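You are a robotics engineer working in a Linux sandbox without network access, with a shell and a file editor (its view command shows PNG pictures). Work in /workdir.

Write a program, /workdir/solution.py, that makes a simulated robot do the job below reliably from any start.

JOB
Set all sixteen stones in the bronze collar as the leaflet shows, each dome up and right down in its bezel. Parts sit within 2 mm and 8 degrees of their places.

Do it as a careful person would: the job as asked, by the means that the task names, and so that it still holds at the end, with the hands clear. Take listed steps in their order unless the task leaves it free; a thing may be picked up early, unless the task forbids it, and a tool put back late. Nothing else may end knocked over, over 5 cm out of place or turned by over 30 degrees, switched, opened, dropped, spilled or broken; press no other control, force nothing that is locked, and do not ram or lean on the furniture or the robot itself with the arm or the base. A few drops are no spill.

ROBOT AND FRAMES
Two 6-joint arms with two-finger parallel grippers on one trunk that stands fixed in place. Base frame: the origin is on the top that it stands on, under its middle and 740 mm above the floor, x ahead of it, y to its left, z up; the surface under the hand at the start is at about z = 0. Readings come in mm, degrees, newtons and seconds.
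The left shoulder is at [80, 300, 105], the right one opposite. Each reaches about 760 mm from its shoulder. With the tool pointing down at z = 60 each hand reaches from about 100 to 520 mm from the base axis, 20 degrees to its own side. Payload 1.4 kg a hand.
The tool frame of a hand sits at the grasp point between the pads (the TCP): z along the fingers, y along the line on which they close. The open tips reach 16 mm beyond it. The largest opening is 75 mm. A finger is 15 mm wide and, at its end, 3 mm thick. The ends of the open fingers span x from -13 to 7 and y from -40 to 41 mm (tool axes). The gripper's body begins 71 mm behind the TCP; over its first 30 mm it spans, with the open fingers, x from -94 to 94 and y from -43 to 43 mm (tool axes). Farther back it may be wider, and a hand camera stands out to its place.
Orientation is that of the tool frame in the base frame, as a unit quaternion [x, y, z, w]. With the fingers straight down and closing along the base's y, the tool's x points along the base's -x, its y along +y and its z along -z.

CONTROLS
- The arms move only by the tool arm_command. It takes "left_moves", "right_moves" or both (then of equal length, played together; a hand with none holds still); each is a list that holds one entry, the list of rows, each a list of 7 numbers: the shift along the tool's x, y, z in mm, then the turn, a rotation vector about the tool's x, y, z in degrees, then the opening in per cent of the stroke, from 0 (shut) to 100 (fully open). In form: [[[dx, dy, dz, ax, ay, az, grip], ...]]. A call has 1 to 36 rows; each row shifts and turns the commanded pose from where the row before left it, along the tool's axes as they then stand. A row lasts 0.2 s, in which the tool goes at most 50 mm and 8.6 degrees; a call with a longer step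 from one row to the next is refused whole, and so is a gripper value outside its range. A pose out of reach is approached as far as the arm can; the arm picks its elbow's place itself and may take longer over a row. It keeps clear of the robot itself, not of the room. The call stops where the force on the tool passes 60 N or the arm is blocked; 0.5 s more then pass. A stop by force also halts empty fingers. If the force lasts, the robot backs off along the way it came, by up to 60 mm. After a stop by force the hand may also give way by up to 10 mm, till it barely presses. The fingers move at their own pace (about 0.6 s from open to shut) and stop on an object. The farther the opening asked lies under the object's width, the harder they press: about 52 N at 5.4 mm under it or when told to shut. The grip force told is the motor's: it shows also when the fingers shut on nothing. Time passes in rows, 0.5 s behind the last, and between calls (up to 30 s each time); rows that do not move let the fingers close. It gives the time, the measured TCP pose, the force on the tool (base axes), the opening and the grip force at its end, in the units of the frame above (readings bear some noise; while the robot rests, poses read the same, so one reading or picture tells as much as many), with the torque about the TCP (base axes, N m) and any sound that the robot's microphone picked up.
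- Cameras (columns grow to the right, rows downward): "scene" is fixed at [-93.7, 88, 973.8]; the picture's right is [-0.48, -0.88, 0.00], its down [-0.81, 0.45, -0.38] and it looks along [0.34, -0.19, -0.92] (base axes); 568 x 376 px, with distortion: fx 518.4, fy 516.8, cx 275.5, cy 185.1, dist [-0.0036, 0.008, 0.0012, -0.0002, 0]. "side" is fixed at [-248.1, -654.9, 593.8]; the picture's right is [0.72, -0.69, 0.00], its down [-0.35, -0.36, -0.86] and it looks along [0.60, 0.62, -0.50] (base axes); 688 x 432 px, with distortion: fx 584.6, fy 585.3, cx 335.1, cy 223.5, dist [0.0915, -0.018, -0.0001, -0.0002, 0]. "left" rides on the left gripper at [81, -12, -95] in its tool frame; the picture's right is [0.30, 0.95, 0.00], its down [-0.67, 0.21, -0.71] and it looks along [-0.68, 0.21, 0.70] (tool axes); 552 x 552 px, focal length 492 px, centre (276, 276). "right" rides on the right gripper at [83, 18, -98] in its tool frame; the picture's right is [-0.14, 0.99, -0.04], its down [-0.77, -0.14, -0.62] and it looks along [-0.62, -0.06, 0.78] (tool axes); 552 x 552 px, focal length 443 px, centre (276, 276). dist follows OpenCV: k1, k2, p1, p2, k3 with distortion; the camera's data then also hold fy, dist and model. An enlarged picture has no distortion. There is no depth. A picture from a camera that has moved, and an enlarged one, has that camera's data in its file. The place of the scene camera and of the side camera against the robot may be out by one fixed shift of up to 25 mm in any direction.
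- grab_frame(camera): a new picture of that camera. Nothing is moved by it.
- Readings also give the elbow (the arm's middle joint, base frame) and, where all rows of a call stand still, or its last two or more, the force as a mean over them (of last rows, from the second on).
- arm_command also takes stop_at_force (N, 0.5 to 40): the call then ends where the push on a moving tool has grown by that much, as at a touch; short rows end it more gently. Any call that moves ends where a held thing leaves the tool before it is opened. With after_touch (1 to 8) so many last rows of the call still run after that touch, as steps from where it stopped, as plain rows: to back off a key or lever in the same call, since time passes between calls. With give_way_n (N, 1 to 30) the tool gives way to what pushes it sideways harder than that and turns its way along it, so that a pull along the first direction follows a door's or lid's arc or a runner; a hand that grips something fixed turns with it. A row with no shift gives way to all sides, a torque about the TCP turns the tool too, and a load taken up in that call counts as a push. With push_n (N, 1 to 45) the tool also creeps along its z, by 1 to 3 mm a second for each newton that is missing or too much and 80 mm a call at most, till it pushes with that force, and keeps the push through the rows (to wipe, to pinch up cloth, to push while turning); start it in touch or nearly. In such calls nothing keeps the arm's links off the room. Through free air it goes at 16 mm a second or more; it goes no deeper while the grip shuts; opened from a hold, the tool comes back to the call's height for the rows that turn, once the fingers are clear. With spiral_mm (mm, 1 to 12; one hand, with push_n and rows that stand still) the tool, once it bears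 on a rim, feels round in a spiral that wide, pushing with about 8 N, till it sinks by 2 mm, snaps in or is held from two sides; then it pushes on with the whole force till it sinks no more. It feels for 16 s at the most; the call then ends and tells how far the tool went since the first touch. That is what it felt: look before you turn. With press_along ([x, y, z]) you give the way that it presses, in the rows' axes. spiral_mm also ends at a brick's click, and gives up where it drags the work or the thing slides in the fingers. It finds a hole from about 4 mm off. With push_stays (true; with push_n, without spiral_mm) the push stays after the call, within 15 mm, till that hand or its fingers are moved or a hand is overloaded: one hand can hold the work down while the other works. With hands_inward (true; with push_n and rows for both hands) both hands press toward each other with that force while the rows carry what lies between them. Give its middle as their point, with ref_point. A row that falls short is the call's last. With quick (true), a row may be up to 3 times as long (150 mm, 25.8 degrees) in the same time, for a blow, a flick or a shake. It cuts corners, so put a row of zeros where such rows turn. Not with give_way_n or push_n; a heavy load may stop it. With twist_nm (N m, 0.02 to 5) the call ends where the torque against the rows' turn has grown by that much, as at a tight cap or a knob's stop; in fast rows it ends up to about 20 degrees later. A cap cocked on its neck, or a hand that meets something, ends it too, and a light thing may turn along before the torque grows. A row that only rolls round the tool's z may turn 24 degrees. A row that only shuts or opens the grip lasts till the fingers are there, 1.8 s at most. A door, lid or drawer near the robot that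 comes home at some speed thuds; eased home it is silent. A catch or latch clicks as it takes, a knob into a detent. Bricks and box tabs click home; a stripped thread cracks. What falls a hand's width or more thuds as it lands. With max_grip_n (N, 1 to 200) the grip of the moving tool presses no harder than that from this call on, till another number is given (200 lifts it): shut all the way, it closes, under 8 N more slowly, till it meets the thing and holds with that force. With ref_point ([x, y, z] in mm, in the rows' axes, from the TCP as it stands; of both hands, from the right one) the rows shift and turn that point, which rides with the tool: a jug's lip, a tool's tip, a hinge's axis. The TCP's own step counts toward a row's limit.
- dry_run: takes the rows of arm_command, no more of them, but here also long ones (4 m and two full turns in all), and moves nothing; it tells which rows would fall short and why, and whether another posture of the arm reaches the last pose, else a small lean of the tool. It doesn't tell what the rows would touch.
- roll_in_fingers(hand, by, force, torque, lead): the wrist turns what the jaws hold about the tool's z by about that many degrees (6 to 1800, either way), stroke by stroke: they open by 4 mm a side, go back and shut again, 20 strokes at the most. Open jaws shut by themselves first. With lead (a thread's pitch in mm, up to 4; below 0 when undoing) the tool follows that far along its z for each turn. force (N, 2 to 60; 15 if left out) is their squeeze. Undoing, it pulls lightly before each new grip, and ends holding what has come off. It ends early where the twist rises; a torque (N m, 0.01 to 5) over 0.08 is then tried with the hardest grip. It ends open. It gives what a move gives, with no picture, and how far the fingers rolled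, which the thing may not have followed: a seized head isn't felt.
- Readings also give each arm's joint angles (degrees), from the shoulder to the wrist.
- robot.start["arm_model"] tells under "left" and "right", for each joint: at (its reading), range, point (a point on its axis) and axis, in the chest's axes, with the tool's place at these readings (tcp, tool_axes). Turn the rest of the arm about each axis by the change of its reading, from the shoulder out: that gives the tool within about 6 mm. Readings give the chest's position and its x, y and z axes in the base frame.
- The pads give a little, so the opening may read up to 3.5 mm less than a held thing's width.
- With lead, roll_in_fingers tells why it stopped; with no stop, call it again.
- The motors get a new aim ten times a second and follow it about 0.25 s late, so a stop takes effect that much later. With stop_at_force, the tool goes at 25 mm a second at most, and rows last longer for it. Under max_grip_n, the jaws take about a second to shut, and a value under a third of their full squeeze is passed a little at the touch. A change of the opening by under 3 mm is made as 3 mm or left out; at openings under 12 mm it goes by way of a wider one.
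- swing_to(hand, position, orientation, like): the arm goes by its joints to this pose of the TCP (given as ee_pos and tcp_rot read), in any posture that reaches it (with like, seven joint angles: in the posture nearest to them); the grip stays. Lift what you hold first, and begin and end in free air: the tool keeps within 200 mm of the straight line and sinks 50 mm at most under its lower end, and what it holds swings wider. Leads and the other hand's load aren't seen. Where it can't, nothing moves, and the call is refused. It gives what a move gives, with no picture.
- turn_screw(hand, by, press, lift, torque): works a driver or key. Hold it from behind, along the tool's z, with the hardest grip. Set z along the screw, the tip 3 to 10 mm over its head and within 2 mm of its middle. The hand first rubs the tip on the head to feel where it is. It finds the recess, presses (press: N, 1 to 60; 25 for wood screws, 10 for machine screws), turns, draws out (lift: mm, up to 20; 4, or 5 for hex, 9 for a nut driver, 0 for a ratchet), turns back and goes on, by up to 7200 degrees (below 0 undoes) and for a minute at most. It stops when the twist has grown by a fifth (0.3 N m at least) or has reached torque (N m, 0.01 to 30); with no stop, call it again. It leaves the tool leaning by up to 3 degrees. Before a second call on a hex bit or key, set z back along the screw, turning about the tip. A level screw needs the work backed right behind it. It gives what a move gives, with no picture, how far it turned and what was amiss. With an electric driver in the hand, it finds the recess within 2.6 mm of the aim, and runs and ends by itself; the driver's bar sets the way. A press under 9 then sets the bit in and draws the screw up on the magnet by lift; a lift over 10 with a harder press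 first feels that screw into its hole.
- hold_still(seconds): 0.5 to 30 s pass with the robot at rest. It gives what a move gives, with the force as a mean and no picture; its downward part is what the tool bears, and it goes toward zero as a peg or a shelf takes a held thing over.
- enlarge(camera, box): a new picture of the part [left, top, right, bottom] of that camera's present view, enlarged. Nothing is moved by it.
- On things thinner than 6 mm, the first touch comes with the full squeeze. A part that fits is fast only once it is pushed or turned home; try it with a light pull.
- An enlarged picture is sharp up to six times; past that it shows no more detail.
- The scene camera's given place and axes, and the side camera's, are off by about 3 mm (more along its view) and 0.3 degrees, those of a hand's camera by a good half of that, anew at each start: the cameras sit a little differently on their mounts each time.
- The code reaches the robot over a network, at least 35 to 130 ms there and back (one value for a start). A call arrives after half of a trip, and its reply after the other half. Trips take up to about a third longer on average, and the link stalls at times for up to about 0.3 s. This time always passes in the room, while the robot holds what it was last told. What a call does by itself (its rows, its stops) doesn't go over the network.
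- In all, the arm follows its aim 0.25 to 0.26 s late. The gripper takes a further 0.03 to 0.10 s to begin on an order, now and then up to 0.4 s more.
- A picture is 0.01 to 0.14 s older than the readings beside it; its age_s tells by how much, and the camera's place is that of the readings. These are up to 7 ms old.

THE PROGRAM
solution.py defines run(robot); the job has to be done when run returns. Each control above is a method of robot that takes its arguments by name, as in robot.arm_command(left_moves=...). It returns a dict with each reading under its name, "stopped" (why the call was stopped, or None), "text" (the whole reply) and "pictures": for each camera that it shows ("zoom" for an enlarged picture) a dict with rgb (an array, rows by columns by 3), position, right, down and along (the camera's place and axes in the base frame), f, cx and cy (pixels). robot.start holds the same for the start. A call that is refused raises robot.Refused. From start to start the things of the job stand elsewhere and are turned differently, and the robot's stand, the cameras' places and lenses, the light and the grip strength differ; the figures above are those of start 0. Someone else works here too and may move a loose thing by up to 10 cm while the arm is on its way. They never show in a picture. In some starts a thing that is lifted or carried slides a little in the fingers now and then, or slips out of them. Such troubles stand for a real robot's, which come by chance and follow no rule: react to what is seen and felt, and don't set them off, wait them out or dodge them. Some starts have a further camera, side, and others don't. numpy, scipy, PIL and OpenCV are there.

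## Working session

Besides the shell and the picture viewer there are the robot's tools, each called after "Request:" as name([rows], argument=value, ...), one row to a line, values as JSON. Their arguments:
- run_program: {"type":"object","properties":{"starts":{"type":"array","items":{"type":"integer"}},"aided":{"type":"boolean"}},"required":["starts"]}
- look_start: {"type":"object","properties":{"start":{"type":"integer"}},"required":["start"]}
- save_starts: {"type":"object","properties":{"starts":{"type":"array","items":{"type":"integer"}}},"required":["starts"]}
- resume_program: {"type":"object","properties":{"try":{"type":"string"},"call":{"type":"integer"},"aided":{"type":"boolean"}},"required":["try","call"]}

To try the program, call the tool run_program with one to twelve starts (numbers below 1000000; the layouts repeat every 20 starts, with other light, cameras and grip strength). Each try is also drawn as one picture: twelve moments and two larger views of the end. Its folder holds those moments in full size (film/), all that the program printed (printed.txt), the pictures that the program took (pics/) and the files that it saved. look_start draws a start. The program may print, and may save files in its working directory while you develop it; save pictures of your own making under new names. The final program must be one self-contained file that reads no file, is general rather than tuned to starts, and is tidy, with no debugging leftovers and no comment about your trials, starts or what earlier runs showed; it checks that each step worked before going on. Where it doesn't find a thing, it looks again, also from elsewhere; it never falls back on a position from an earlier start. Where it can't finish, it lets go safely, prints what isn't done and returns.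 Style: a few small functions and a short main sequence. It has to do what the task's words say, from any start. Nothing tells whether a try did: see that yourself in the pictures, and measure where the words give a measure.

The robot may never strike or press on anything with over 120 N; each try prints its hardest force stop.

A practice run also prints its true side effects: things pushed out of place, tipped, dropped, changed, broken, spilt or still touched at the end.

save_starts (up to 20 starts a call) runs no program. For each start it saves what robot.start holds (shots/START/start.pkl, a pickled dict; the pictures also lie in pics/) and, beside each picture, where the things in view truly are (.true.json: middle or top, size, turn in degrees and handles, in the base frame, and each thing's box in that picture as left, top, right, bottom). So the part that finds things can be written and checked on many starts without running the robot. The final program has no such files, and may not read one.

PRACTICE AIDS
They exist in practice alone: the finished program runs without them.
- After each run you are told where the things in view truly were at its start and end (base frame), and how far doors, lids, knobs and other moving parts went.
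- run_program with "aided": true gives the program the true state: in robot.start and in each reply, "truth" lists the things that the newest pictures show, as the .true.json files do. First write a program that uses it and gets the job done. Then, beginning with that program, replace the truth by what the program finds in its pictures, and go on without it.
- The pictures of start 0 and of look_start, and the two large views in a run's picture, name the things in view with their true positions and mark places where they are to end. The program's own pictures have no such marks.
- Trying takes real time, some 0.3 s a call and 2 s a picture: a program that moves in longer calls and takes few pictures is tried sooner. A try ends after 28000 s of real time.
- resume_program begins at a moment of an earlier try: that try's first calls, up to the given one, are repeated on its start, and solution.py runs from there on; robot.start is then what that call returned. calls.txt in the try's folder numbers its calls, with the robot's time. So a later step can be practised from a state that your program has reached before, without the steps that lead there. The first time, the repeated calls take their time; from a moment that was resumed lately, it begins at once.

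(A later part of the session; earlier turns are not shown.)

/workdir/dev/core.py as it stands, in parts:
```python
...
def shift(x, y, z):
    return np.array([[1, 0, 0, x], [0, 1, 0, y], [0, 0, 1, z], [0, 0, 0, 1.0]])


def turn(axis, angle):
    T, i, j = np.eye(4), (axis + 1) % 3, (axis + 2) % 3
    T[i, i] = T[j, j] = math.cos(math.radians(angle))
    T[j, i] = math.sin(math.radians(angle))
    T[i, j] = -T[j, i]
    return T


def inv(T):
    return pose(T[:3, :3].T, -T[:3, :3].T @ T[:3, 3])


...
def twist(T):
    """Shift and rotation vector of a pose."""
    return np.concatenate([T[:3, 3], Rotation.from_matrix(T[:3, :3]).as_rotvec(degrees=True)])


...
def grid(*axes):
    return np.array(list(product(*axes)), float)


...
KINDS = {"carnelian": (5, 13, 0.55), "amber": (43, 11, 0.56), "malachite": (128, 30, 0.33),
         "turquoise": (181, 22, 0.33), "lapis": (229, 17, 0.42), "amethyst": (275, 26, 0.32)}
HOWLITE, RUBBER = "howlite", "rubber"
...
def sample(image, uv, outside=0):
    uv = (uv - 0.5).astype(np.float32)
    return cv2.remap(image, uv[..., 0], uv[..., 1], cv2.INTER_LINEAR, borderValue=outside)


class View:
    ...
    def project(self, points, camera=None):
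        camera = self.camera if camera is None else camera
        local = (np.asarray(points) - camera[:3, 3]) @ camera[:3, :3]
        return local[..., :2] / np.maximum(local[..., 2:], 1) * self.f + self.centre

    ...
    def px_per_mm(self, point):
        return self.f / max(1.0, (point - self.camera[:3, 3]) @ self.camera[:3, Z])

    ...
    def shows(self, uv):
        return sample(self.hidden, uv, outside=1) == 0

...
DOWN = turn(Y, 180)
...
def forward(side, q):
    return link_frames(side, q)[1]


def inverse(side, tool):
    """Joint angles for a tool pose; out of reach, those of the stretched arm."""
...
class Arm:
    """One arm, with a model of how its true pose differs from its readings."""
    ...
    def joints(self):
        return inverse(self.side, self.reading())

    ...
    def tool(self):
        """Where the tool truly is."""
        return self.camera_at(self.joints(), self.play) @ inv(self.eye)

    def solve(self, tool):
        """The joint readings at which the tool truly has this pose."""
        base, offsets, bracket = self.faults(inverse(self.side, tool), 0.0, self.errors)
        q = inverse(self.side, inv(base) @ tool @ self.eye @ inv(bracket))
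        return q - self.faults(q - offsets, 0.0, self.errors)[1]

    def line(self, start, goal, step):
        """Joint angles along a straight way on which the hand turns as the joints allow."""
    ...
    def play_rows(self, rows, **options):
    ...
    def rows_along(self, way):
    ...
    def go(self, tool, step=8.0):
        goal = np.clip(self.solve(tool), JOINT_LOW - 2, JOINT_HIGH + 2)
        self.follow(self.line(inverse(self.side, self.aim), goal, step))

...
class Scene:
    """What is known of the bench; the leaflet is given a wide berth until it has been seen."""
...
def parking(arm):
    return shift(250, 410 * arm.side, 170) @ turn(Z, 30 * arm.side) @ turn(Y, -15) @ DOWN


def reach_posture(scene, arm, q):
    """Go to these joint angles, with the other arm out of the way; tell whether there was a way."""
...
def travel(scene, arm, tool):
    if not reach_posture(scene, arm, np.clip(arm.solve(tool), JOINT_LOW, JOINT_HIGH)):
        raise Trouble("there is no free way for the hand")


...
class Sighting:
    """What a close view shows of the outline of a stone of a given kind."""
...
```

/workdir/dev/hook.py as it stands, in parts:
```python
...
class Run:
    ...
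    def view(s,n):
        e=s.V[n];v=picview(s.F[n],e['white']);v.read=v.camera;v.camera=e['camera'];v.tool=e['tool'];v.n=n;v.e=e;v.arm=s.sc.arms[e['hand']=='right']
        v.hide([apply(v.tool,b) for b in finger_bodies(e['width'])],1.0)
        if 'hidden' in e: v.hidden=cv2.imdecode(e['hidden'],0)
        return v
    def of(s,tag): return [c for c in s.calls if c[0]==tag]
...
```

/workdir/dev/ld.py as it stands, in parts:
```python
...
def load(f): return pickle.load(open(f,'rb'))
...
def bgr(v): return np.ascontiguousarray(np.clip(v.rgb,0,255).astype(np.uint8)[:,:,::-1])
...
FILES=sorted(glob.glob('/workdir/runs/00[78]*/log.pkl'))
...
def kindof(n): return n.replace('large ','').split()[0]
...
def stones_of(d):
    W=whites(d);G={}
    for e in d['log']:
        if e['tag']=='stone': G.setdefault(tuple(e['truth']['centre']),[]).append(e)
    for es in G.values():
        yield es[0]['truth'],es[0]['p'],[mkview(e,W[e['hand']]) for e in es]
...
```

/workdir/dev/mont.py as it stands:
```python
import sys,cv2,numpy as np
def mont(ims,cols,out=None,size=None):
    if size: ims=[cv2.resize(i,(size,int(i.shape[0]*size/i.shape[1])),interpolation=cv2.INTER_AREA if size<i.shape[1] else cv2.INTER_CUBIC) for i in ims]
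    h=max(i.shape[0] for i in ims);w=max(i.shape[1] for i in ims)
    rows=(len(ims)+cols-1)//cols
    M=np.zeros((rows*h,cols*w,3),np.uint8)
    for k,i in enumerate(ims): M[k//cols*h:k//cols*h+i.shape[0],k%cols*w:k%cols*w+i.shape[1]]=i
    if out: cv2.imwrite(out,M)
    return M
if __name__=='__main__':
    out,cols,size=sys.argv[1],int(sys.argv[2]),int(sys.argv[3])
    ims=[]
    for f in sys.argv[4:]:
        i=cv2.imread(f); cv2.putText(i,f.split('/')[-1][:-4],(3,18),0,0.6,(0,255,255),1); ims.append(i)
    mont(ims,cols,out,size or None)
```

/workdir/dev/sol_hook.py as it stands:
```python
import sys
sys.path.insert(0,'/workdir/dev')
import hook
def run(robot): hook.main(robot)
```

View /workdir/out/m.png

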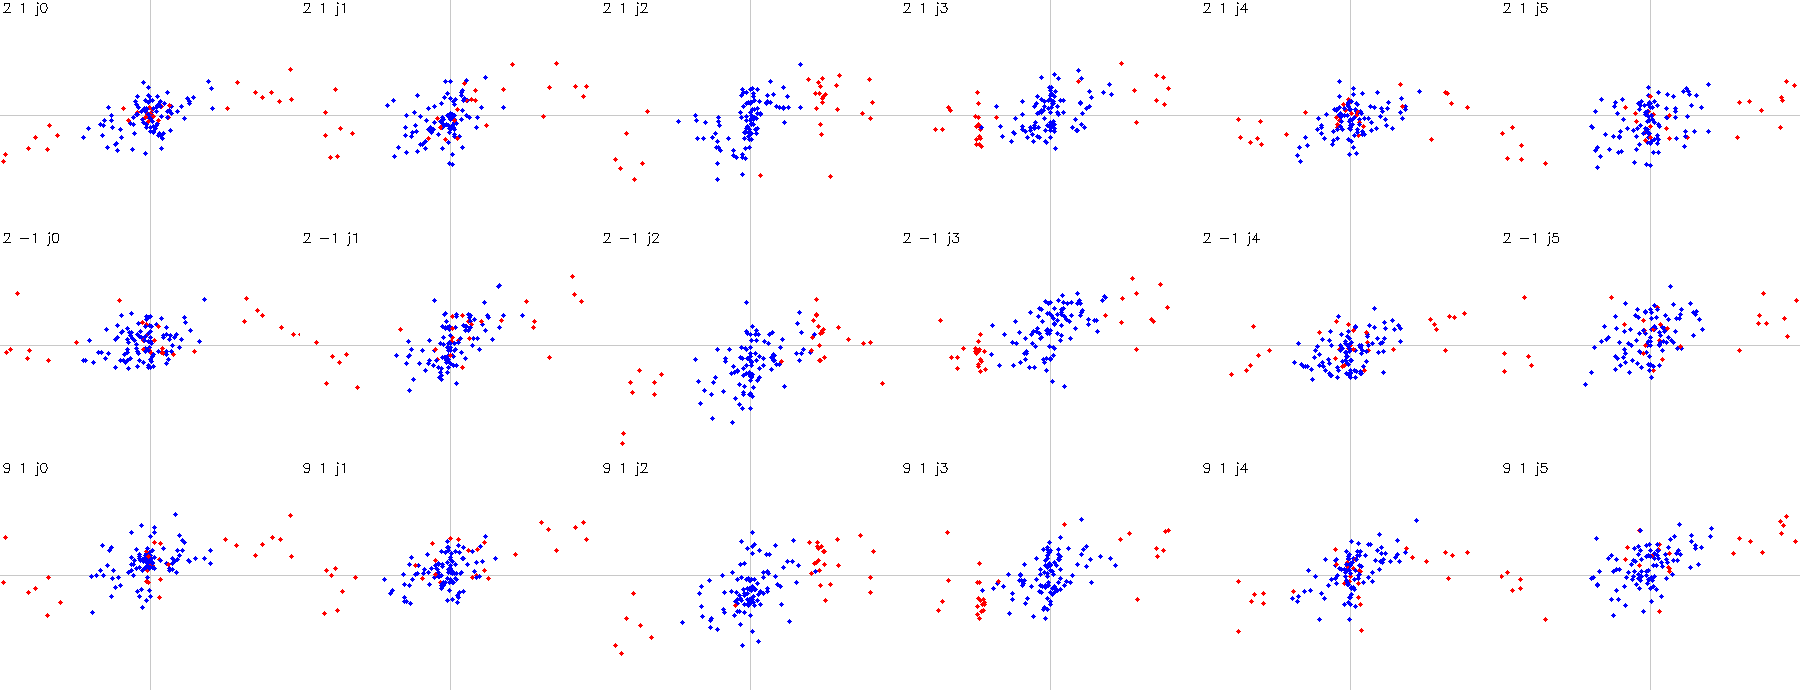

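```bash
cd /workdir && cat > dev/t21.py <<'E'
from ld import *
from scipy.optimize import least_squares
for s in (2,9):
  L=load(f'runs/011_start{s}/log.pkl')
  for side in (1,-1):
    E=[l for l in L if l[0]==side];q=np.array([l[2] for l in E]);c=np.array([l[1][-1] for l in E])
    if s==2 and side==1:
        for i in range(10,29): print(len(E[i][1]),(c[i]-c[i-1])[:4],(q[i]-q[i-1])[:4],(c[i]-q[i])[:4],(forward(side,c[i])-forward(side,q[i]))[:3,3])
    z=[i for i in range(1,len(E)) if np.abs(c[i]-c[i-1]).max()<1e-6]
    print('zero rows',np.std([q[i]-q[i-1] for i in z],0),np.std([(forward(side,q[i])-forward(side,q[i-1]))[:3,3] for i in z],0))
    for j in range(4):
        def res(p):
            r=[]
            for i in range(1,len(E)):
                x=q[i-1,j]
                for y in E[i][1][:,j]: x=np.clip(x,y-p[0]-p[1],y-p[0]+p[1])
                r.append(x-q[i,j])
            return np.array(r)
        f=least_squares(res,[0,.2]);print(j,f.x,f.fun.std().round(2),(c-q)[:,j].std().round(2),np.diff((c-q)[:,j]).std().round(2),end=' | ')
    print()
E
python dev/t21.py
```

```text
16 [ 45.48  11.25 -16.54  15.08] [ 45.25  10.43 -15.56  14.33] [ 0.2   0.64 -0.81  0.47] [ 1.2  -1.64  0.99]
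3 [-0.11 -0.2   3.   -2.94] [-0.01  0.25  1.92 -2.29] [ 0.09  0.19  0.27 -0.19] [-0.62 -0.43 -1.89]
1 [ 0.13  0.05 -0.12  0.11] [-0.01 -0.03  0.01  0.02] [ 0.23  0.27  0.14 -0.1 ] [-0.83 -1.34 -1.67]
1 [ 0.73 -0.02 -1.   -0.25] [ 0.75  0.06 -0.58 -0.18] [ 0.21  0.19 -0.28 -0.17] [ 1.24 -1.95  0.33]
1 [-0.79 -0.89  0.16 -0.37] [-0.4  -0.34 -0.09 -0.27] [-0.18 -0.35 -0.04 -0.28] [1.33 0.13 1.46]
1 [ 0.2   0.98 -0.24 -0.65] [-0.04  0.19 -0.06 -0.6 ] [ 0.07  0.44 -0.22 -0.33] [ 2.01 -1.27 -0.89]
1 [ 0.72 -0.28 -1.19 -0.09] [ 0.62 -0.05 -1.11 -0.22] [ 0.17  0.22 -0.3  -0.19] [ 1.46 -1.77  0.35]
1 [-1.3  -0.96  0.71  0.54] [-0.73 -0.74  0.5   0.01] [-0.41 -0.   -0.09  0.34] [-0.4   1.77  0.43]
1 [0. 0. 0. 0.] [-0.18 -0.    0.02 -0.01] [-0.23  0.   -0.11  0.35] [-0.5   1.37  0.53]
4 [-19.77 -22.83  20.55  -8.81] [-19.58 -22.58  20.29  -8.56] [-0.42 -0.25  0.15  0.09] [-0.83  0.82 -0.05]
3 [ 0.16  0.07  2.62 -2.62] [-0.33 -0.13  2.56 -2.5 ] [ 0.08 -0.05  0.21 -0.03] [-0.89 -0.44 -0.9 ]
1 [-0.1   0.42 -0.9  -0.06] [-0.13  0.2  -0.18 -0.11] [ 0.1   0.18 -0.51  0.03] [ 2.1  -0.33  2.  ]
1 [-0.26  0.34 -0.05  0.27] [ 0.04  0.42 -0.26  0.11] [-0.2   0.1  -0.3   0.19] [0.67 0.67 1.09]
1 [-0.7  -1.21  1.4  -0.09] [-0.46 -1.29  1.01 -0.13] [-0.44  0.18  0.09  0.23] [-1.2   1.07 -1.12]
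1 [ 0.68  0.03  0.01 -0.57] [ 0.2   0.03  0.08 -0.35] [0.04 0.17 0.02 0.01] [ 0.01  0.22 -0.61]
1 [ 0.1   0.23 -0.23 -0.37] [-0.01  0.12 -0.04  0.06] [ 0.15  0.28 -0.17 -0.42] [ 2.43 -0.16  0.29]
1 [-0.19  0.09 -0.13 -0.08] [ 0.08 -0.05  0.02 -0.36] [-0.11  0.42 -0.31 -0.14] [1.91 0.08 0.42]
1 [0. 0. 0. 0.] [ 0.03  0.   -0.   -0.  ] [-0.14  0.42 -0.31 -0.14] [1.91 0.18 0.42]
6 [ -6.01  32.76 -33.49  17.95] [ -5.89  32.94 -33.25  17.48] [-0.26  0.23 -0.55  0.33] [1.   1.98 1.33]
zero rows [0.06 0.04 0.02 0.04 0.05 0.02] [0.2  0.15 0.16]
0 [-0.03  0.22] 0.12 0.21 0.23 | 1 [0.   0.27] 0.15 0.25 0.27 | 2 [-0.09  0.31] 0.17 0.31 0.35 | 3 [0.04 0.22] 0.15 0.24 0.26 | 
zero rows [0.08 0.06 0.06 0.05 0.06 0.07] [0.24 0.24 0.28]
0 [0.08 0.16] 0.16 0.2 0.21 | 1 [0.04 0.3 ] 0.14 0.28 0.31 | 2 [-0.29  0.35] 0.19 0.33 0.35 | 3 [0.16 0.27] 0.16 0.28 0.33 | 
zero rows [0.04 0.07 0.06 0.06 0.02 0.06] [0.1  0.15 0.05]
0 [0.13 0.23] 0.17 0.23 0.23 | 1 [0.09 0.2 ] 0.15 0.22 0.26 | 2 [-0.17  0.34] 0.2 0.32 0.37 | 3 [0.02 0.28] 0.15 0.28 0.33 | 
zero rows [0.06 0.01 0.03 0.02 0.04 0.05] [0.13 0.21 0.16]
0 [0.07 0.16] 0.14 0.19 0.19 | 1 [0.06 0.26] 0.14 0.24 0.29 | 2 [-0.19  0.32] 0.18 0.31 0.36 | 3 [0.03 0.27] 0.17 0.28 0.32 | 
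```

```bash
cd /workdir && cat > dev/t21.py <<'E'
from ld import *
from scipy.optimize import least_squares
from scipy.signal import lombscargle
for s in (2,9):
  L=load(f'runs/011_start{s}/log.pkl')
  for side in (1,-1):
    E=[l for l in L if l[0]==side];q=np.array([l[2] for l in E]);c=np.array([l[1][-1] for l in E]);e=c-q
    for j in range(4):
        def res(p):
            r=[];f=0
            for i in range(1,len(E)):
                d=q[i,j]-q[i-1,j];f+=(np.sign(d)-f)*(1-np.exp(-abs(d)/abs(p[2])))
                r.append(e[i,j]-p[0]-p[1]*f)
            return np.array(r)
        f=least_squares(res,[0,.2,.2]);r=f.fun;mv=np.abs(np.diff(q[:,j]))>.15
        per=np.geomspace(.1,30,6000);pw=lombscargle(q[1:,j][mv],r[mv]-r[mv].mean(),2*np.pi/per,normalize=True)
        pc=lombscargle(c[1:,j][mv],r[mv]-r[mv].mean(),2*np.pi/per,normalize=True)
        print(j,f.x,r.std().round(2),r[mv].std().round(2),'ac',np.corrcoef(r[1:],r[:-1])[0,1].round(2),'per',per[pw.argmax()].round(3),pw.max().round(2),per[pc.argmax()].round(3),pc.max().round(2))
E
python dev/t21.py
```

```text
0 [-0.01  0.15  0.4 ] 0.18 0.17 ac 0.3 per 0.696 0.28 0.23 0.22
1 [-0.04  0.13  0.1 ] 0.23 0.22 ac 0.3 per 1.008 0.25 0.124 0.22
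2 [-0.07  0.19 -0.05] 0.26 0.25 ac 0.39 per 0.582 0.17 0.446 0.21
3 [0.04 0.13 0.03] 0.21 0.2 ac 0.37 per 0.131 0.17 0.332 0.15
0 [0.06 0.07 0.26] 0.2 0.21 ac 0.43 per 0.166 0.16 0.283 0.16
1 [0.04 0.19 0.09] 0.23 0.23 ac 0.31 per 0.123 0.23 0.103 0.23
2 [-0.28  0.23  0.25] 0.27 0.25 ac 0.45 per 0.272 0.17 0.192 0.19
3 [0.18 0.2  0.1 ] 0.22 0.21 ac 0.33 per 0.513 0.14 0.114 0.13
0 [0.15 0.14 0.14] 0.2 0.21 ac 0.39 per 3.197 0.23 4.583 0.21
1 [0.08 0.12 0.21] 0.2 0.21 ac 0.27 per 0.197 0.24 0.296 0.24
2 [-0.19  0.24  0.12] 0.26 0.24 ac 0.33 per 0.115 0.16 0.445 0.18
3 [0.04 0.19 0.23] 0.23 0.23 ac 0.24 per 0.1 0.21 0.159 0.19
0 [0.05 0.1  0.24] 0.17 0.17 ac 0.43 per 0.296 0.15 0.612 0.22
1 [ 0.06  0.17 -0.07] 0.19 0.19 ac 0.11 per 0.16 0.2 0.282 0.19
2 [-0.18  0.24  0.08] 0.23 0.22 ac 0.23 per 2.431 0.21 0.377 0.24
3 [0.01 0.18 0.13] 0.23 0.24 ac 0.38 per 0.277 0.14 0.224 0.15
```

```bash
cd /workdir && cat > solution.py <<'E'
import sys
sys.path.insert(0,'/workdir/dev')
from ld import *
D=np.array([.2,.26,.33,.26,.2,.25])
VAR=[(0,.7,0),(1,0,0),(1,.3,0),(1,.6,0),(.6,.5,0),(1,.3,1),(.6,.5,1),(0,.7,1)]
def run(robot):
    sc=Scene(robot);L=[];rng=np.random.default_rng(1)
    def follow(a,way):
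        ff,gain,slow=a.var;goal=way[-1];prev=[a.joints()]+list(way[:-1])
        cm=[q+a.bias+ff*D*np.tanh((q-(p if len(way)>4 else prev[0]))/.1) for q,p in zip(way,prev)]
        if slow:
            p=cm[-2] if len(cm)>1 else inverse(a.side,a.aim);cm=cm[:-1]+[p+(cm[-1]-p)*s for s in(.5,.8,.95,1)]
        rows=a.rows_along(cm)
        for i in range(0,len(rows),36): a.play_rows(rows[i:i+36])
        a.aim=forward(a.side,cm[-1]);a.bias=np.clip(a.bias+gain*(goal-a.joints()),-1,1)
    Arm.follow=follow
    for a in sc.arms: a.bias=np.zeros(6);a.var=VAR[1];a.go(parking(a),30)
    for a in sc.arms:
        for i in range(64):
            a.var=VAR[i//8]
            if i%8==0: a.bias=np.zeros(6)
            T=shift(rng.uniform(200,340),a.side*rng.uniform(30,380),rng.uniform(90,100))@turn(Z,rng.uniform(-40,40)-20*a.side)@DOWN
            if not reach_posture(sc,a,a.solve(shift(0,0,22)@T)): continue
            E=[]
            for h,st in ((22,0),(10,5),(7,5),(7,5),(6,5),(3,2),(0,2)):
                if h==6: T=shift(*rng.normal(size=2)*.6,0)@T
                if st: a.follow(a.line(a.joints(),a.solve(shift(0,0,h)@T),st))
                E.append((a.tool()-shift(0,0,h)@T)[:3,3])
            L.append((i//8,E))
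        travel(sc,a,parking(a))
    pickle.dump(L,open('log.pkl','wb'))
    for k,v in enumerate(VAR):
        E=np.array([e for i,e in L if i==k]);print(v,len(E),np.sqrt((E[...,:2]**2).sum(2).mean(0)).round(1),np.sqrt((E[...,2]**2).mean(0)).round(1))
E
```

```text
(no output)
```

Request:
run_program(starts=[9], aided=true)

```text
start 9: the program ran to its end; ended at 1182 s after 901 calls; force stops 0; side effects: none; picture: runs/012_start9/film.png
truly, at the start (base frame, mm): collar setting block middle [298.0, -95.0, 13.0], turned -96.0 degrees; carnelian oval middle [177.0, -346.0, 11.0], turned 141.0 degrees; amethyst oval middle [257.0, -298.0, 3.0], turned -132.0 degrees; malachite drop middle [312.0, -423.0, 11.0], turned -155.0 degrees; turquoise drop middle [310.0, -338.0, 11.0], turned -31.0 degrees; large lapis drop middle [363.0, 196.0, 10.0], turned -174.0 degrees; turquoise drop middle [295.0, 147.0, 11.0], turned -34.0 degrees; malachite drop middle [170.0, -414.0, 11.0], turned -145.0 degrees; amethyst oval middle [333.0, 70.0, 11.0], turned 106.0 degrees; carnelian oval middle [367.0, 143.0, 11.0], turned 142.0 degrees; malachite cabochon middle [250.0, -383.0, 11.0], turned -174.0 degrees; lapis square middle [413.0, -397.0, 3.0], turned 173.0 degrees; amber square middle [320.0, 207.0, 3.0], turned -129.0 degrees; howlite hexagon middle [369.0, -431.0, 11.0], turned -42.0 degrees; amber square middle [217.0, 194.0, 3.0], turned 125.0 degrees; lapis square middle [422.0, 215.0, 4.0], turned -1.0 degrees
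truly, at the end (base frame, mm): collar setting block middle [250.0, -141.0, 13.0], turned -97.0 degrees; carnelian oval middle [177.0, -346.0, 11.0], turned 141.0 degrees; amethyst oval middle [257.0, -298.0, 3.0], turned -132.0 degrees; malachite drop middle [312.0, -423.0, 11.0], turned -155.0 degrees; turquoise drop middle [310.0, -338.0, 11.0], turned -31.0 degrees; large lapis drop middle [363.0, 196.0, 10.0], turned -174.0 degrees; turquoise drop middle [295.0, 147.0, 11.0], turned -34.0 degrees; malachite drop middle [170.0, -414.0, 11.0], turned -145.0 degrees; amethyst oval middle [333.0, 70.0, 11.0], turned 106.0 degrees; carnelian oval middle [367.0, 143.0, 11.0], turned 142.0 degrees; malachite cabochon middle [250.0, -383.0, 11.0], turned -174.0 degrees; lapis square middle [413.0, -397.0, 3.0], turned 173.0 degrees; amber square middle [320.0, 207.0, 3.0], turned -129.0 degrees; howlite hexagon middle [369.0, -431.0, 11.0], turned -42.0 degrees; amber square middle [217.0, 194.0, 3.0], turned 125.0 degrees; lapis square middle [422.0, 215.0, 4.0], turned -1.0 degrees
(0, 0.7, 0) 16 [2.3 1.3 0.8 0.8 0.9 0.8 0.7] [1.8 1.5 0.9 0.6 0.5 0.9 0.6]
(1, 0, 0) 16 [2.  1.4 1.4 1.4 1.  1.3 1.2] [0.9 1.1 1.1 0.6 0.5 1.2 1.1]
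(1, 0.3, 0) 16 [1.3 0.9 0.8 0.7 0.7 0.7 0.7] [0.8 0.6 0.6 0.5 0.5 0.7 0.5]
(1, 0.6, 0) 16 [1.7 0.8 0.7 0.6 1.1 0.6 0.8] [1.3 0.9 0.7 0.6 0.7 0.7 0.9]
(0.6, 0.5, 0) 16 [1.4 1.  0.6 0.6 0.7 0.5 0.5] [1.2 0.5 0.7 0.7 0.7 0.7 0.5]
(1, 0.3, 1) 16 [1.6 1.2 1.  0.6 0.7 0.7 0.7] [1.1 0.9 0.8 0.7 0.6 0.8 0.6]
(0.6, 0.5, 1) 16 [2.3 2.  1.4 1.1 0.9 1.4 1.4] [1.4 1.  1.  1.1 0.8 1.1 1.4]
(0, 0.7, 1) 16 [2.3 2.  1.4 1.5 1.7 1.8 1.7] [2.2 1.4 1.2 1.8 1.4 1.1 1.7]
```

```bash
cd /workdir && cp solution.py dev/exp_ctrl.py && cp dev/sol_hook.py solution.py && python - <<'E'
import sys;sys.path.insert(0,'dev')
from ld import *
L=load('runs/012_start9/log.pkl')
for h in (0,1):
    print(' '.join('%d:%.1f'%(k,np.linalg.norm(np.mean(E[3:],0))) for k,E in L[h*64:h*64+64]))
for k,E in L[58:64:2]+L[-6::2]: print(np.array(E)[2:].round(1).tolist())
E
```

```text
0:0.3 0:0.3 0:0.4 0:0.6 0:0.7 0:0.6 0:0.3 0:0.4 1:1.2 1:1.4 1:0.7 1:1.1 1:1.3 1:1.2 1:1.4 1:1.3 2:0.7 2:0.7 2:0.7 2:0.5 2:0.8 2:0.5 2:0.5 2:0.8 3:0.4 3:0.2 3:0.2 3:0.5 3:0.6 3:0.6 3:0.4 3:0.6 4:0.4 4:0.3 4:0.8 4:0.3 4:0.3 4:0.3 4:0.1 4:0.3 5:0.5 5:0.3 5:0.2 5:0.3 5:0.4 5:0.4 5:1.6 5:0.6 6:0.9 6:0.8 6:1.5 6:1.5 6:2.8 6:0.4 6:3.0 6:2.1 7:5.0 7:1.5 7:2.8 7:1.9 7:0.3 7:2.0 7:4.4 7:2.0
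0:0.3 0:0.5 0:0.1 0:0.3 0:0.4 0:0.5 0:0.7 0:0.2 1:1.2 1:1.1 1:1.3 1:1.2 1:1.7 1:1.5 1:0.8 1:1.5 2:0.2 2:0.5 2:0.4 2:0.4 2:0.4 2:0.3 2:0.5 2:0.3 3:0.5 3:0.3 3:0.5 3:0.6 3:0.4 3:0.5 3:0.1 3:0.4 4:0.3 4:0.0 4:1.0 4:0.4 4:0.4 4:0.6 4:0.5 4:0.5 5:0.7 5:0.4 5:0.3 5:0.2 5:0.7 5:0.3 5:0.3 5:0.3 6:0.3 6:0.3 6:0.5 6:0.6 6:1.1 6:0.3 6:0.6 6:0.4 7:0.5 7:0.4 7:0.4 7:0.7 7:0.5 7:0.1 7:0.3 7:0.7
[[-1.1, 0.3, -1.4], [-1.9, 0.6, -1.8], [-2.0, 0.4, -0.9], [-2.4, 0.6, -1.6], [-2.7, 0.7, -2.0]]
[[-1.2, 0.6, -0.5], [-0.2, -0.5, -0.4], [-0.2, -0.2, -0.1], [0.1, -0.2, 0.5], [-0.2, -0.3, 0.5]]
[[-1.8, 1.9, -1.7], [-0.9, 1.6, -3.8], [-1.9, 2.2, -2.7], [-2.7, 2.8, -1.8], [-3.3, 3.4, -3.4]]
[[0.5, -1.1, -1.9], [0.1, -0.8, -1.9], [-0.0, -0.1, 0.7], [0.2, -0.4, 0.9], [0.6, 0.1, 1.4]]
[[0.4, -0.3, 0.3], [-0.2, -0.4, -0.5], [0.2, 0.9, 0.1], [-0.6, 1.0, -0.6], [-0.5, 0.3, 0.8]]
[[0.2, 0.1, 0.2], [0.1, 0.1, 0.2], [-0.8, -0.1, 0.2], [0.3, 0.5, -0.1], [-0.2, 0.1, 0.7]]
```

View /workdir/runs/012_start9/film.png

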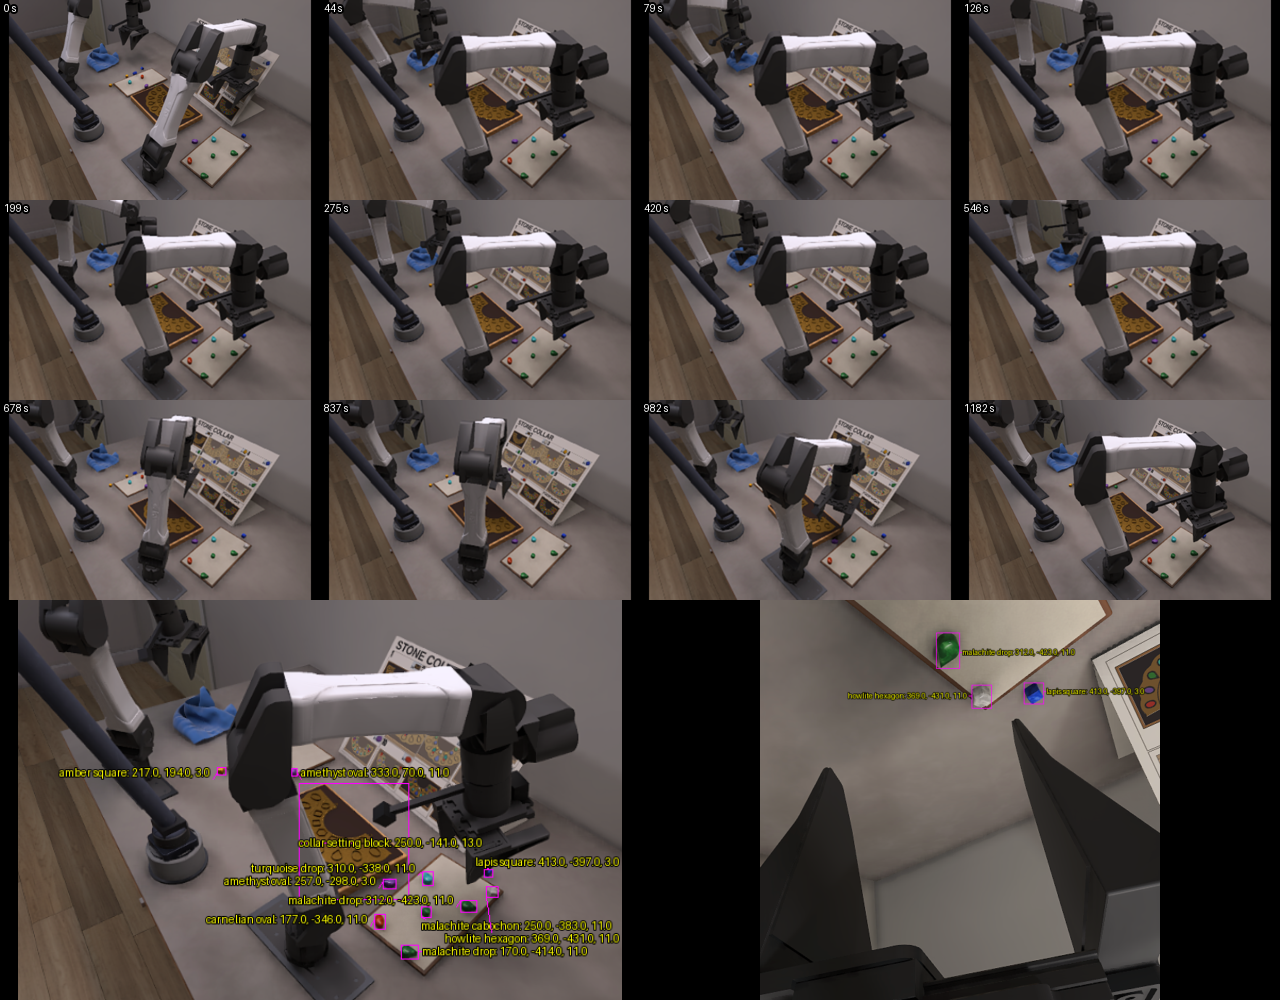

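```bash
cd /workdir && cat > dev/t22.py <<'E'
from hook import *
r=Run('010_start9');V=r.V
D=[(n,twist(inv(V[n]['camera']@shift(0,0,150))@V[n+1]['camera']@shift(0,0,150))[:3],n-1 in V) for n in V if n+1 in V and V[n]['hand']==V[n+1]['hand']]
for k in (0,1): print(k,np.percentile([np.linalg.norm(d) for n,d,f in D if f==k],[25,50,75,90,100]))
print([(n,d.round(1).tolist()) for n,d,f in D if np.linalg.norm(d)>.6][:12])
print(json.load(open(r.F[1136][:-4]+'.json')))
ims=[]
for n in (1133,1152,1057,1542,1041,555,395+1,733):
    v=r.view(n);S=Sighting(v,v.e['kind'],v.e['p']);h=cv2.cvtColor(cv2.GaussianBlur(v.rgb,(0,0),1.5),cv2.COLOR_RGB2HSV)
    print(n,round(float(S.like.mean()),2),S.faint.round(4),np.histogram((h[...,0]+20)%360-20,np.arange(0,50,4))[0]//1000)
    ims+=[(bgr(v)*1.6).clip(0,255).astype(np.uint8),cv2.cvtColor((S.like*255*(1-.5*v.hidden)).astype(np.uint8),8)]
mont(ims,8,'out/m.png',200)
E
python dev/t22.py; grep -E " seated" runs/010_start9/log.txt | head -16 | cut -c18-
```

```text
0 [0.   0.08 0.18 0.56 2.1 ]
1 [0.   0.   0.01 0.07 0.24]
[(34, [-0.9, 0.4, 0.2]), (79, [-0.9, 1.0, -0.4]), (374, [-0.4, -0.6, 0.0]), (459, [0.6, 0.3, 0.1]), (668, [1.8, -0.0, 0.1]), (673, [0.8, -0.3, 0.0]), (765, [1.0, -0.6, -0.1]), (803, [-0.5, 0.2, -0.3]), (863, [1.2, 1.7, -0.2])]
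{'position': [201.7, 85.0, 254.4], 'right': [0.8498, 0.5266, -0.0257], 'down': [0.3085, -0.457, 0.8343], 'along': [0.4274, -0.7169, -0.5508], 'f': 477.2, 'cx': 276.0, 'cy': 276.0, 'age_s': 0.124}
1133 0.11 0.0212 [  0   4  28  39   9   2   2   6  10 189   1   0]
1152 0.04 0.0171 [ 0  0  7 31 71 33 18 13 20 63  2  3]
1057 0.09 0.0242 [  3  11  24  28  22  16  20  22  23 106   6   1]
1542 0.1 0.0229 [ 2 14 30 32 23 20 22 22 18 92  4  1]
1041 0.09 0.0149 [ 2  3  6 27 10 24 21  8 15 49 56 30]
555 0.06 0.0224 [  0   0  17  18   4   1   6  25  50 137  12   1]
396 0.48 0.0208 [  0   0   1  23  43   7   6  22  55 127  13   1]
733 0.03 0.0177 [ 4  7 15 25 30 35 40 36 23 12  9  5]
 seated howli-hexa 0.75 [-0.  -0.   0.2 -0.1  0.   1.2]
 seated amber-squa 0.65 [-0.1 -0.   0.4 -0.1  0.5 -1.2]
 seated amber-squa 0.60 [ 0.  -0.1  0.4 -0.4 -0.  -0.9]
 seated lapis-squa 0.65 [-0.   0.1  0.4  0.9  0.4 -0.5]
 seated lapis-squa 0.61 [ 0.1 -0.1  0.7 -0.6  0.8  0.4]
 seated malac-cabo 0.51 [ 0.1  0.   0.1 -0.7 -0.5  0.1]
 seated malac-cabo 0.51 [ 0.1 -0.1  0.3 -0.7 -0.1 -0. ]
 seated lapis-larg 0.44 [-0.1  0.1  0.3 -0.1  0.6 -0.3]
 seated turqu-drop 0.74 [-0.   0.2  1.  -0.6  0.6 -0.4]
 seated turqu-drop 0.55 [-0.   0.2 -0.2  0.1  0.7  0.3]
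 seated malac-drop 0.55 [-0.3  0.1  0.4 -0.6 -1.  -0.2]
 seated malac-drop 0.49 [-0.2  0.2  0.4  0.3  0.1  1.6]
 seated ameth-oval 0.60 [ 0.1 -0.1  0.  -0.5  0.3 -1.1]
 seated ameth-oval 0.73 [ 0.   0.1  0.7 -0.5  0.8  1.1]
 seated carne-oval 0.48 [-0.1 -0.   0.2  0.2 -0.1  0.9]
 seated carne-oval 0.41 [ 0.  -0.   0.2 -0.4 -0.1  0. ]
```

View /workdir/out/m.png

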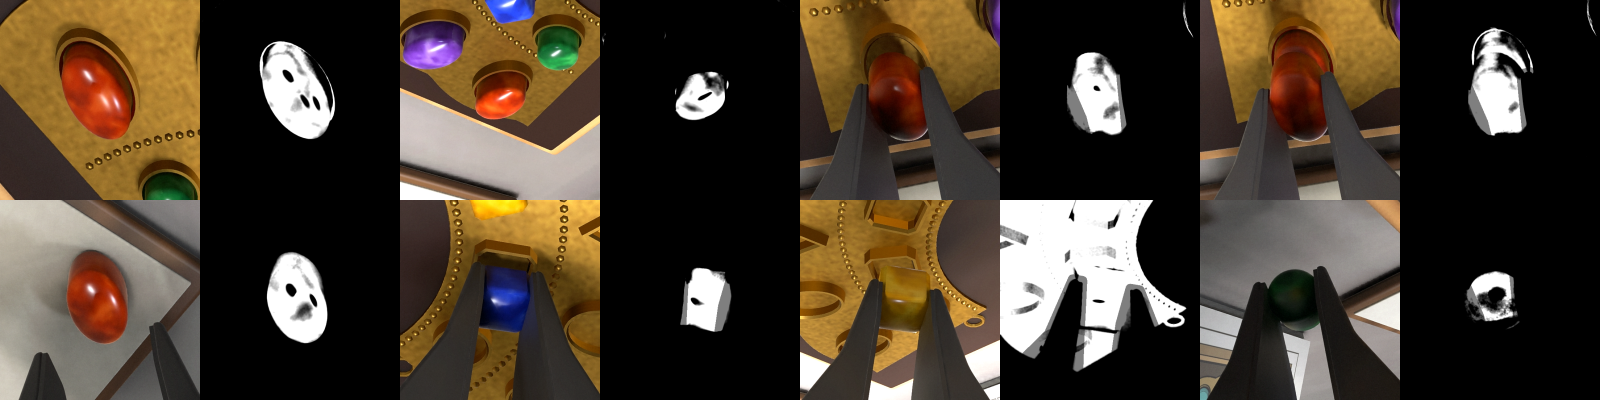

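```bash
cd /workdir && cat > dev/t23.py <<'E'
from hook import *
H={}
def add(tag,kind,v,p):
    uv=v.project(p)+v.px_per_mm(p)*3.5*grid(*[np.linspace(-1,1,9)]*2)[None]
    h=cv2.cvtColor(sample(cv2.GaussianBlur(v.rgb,(0,0),1.5),uv),cv2.COLOR_RGB2HSV)[0];h[:,0]=(h[:,0]+40)%360-40
    if v.shows(uv).all() and (kind==HOWLITE or abs(np.median(h[:,0])-KINDS[kind][0])<25): H.setdefault(kind,{}).setdefault(tag,[]).append(h)
for f in FILES:
    for t,p,vs in stones_of(load(f)):
        for v in vs: add(f,kindof(t['name']),v,p)
for name in sys.argv[1:]:
    r=Run(name)
    for c in r.of('inspect'):
        k,p,ns,F,ok=c[3]
        if ok:
            for n in ns: add(name,k,r.view(n),max(F.values(),key=lambda x:x[0])[1][:3,3])
for k in H:
    print(k,KINDS.get(k),' '.join('%d..%d'%tuple(np.percentile(np.vstack(x)[:,0],[12,88])) for x in H[k].values()),'| sat',' '.join('%d'%(100*np.percentile(np.vstack(x)[:,1],85 if k==HOWLITE else 25)) for x in H[k].values()))
E
python dev/t23.py 010_start9
```

```text
carnelian (5, 13, 0.55) 3..10 -4..4 8..15 6..13 2..8 3..12 3..11 8..15 9..16 | sat 66 57 79 64 70 53 57 67 81
turquoise (181, 22, 0.33) 178..182 179..184 179..183 172..180 185..190 170..178 181..189 182..188 181..187 | sat 55 46 55 53 46 47 52 50 59
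lapis (229, 17, 0.42) 227..232 226..233 225..231 228..236 229..234 226..232 230..235 228..233 228..233 | sat 67 66 59 47 69 58 61 74 72
malachite (128, 30, 0.33) 123..130 124..135 123..131 118..127 126..137 122..131 128..141 122..139 125..139 | sat 49 50 51 48 42 41 35 52 57
amber (43, 11, 0.56) 36..41 36..45 36..41 36..50 33..45 37..43 42..48 38..43 38..43 | sat 69 62 64 56 56 70 70 74 81
amethyst (275, 26, 0.32) 264..268 260..265 260..268 265..271 265..272 262..272 262..268 262..270 263..269 | sat 45 38 44 46 46 39 43 47 49
howlite None 6..230 43..258 -11..247 11..197 18..238 -24..290 39..224 33..224 | sat 8 6 6 9 8 2 9 7
```

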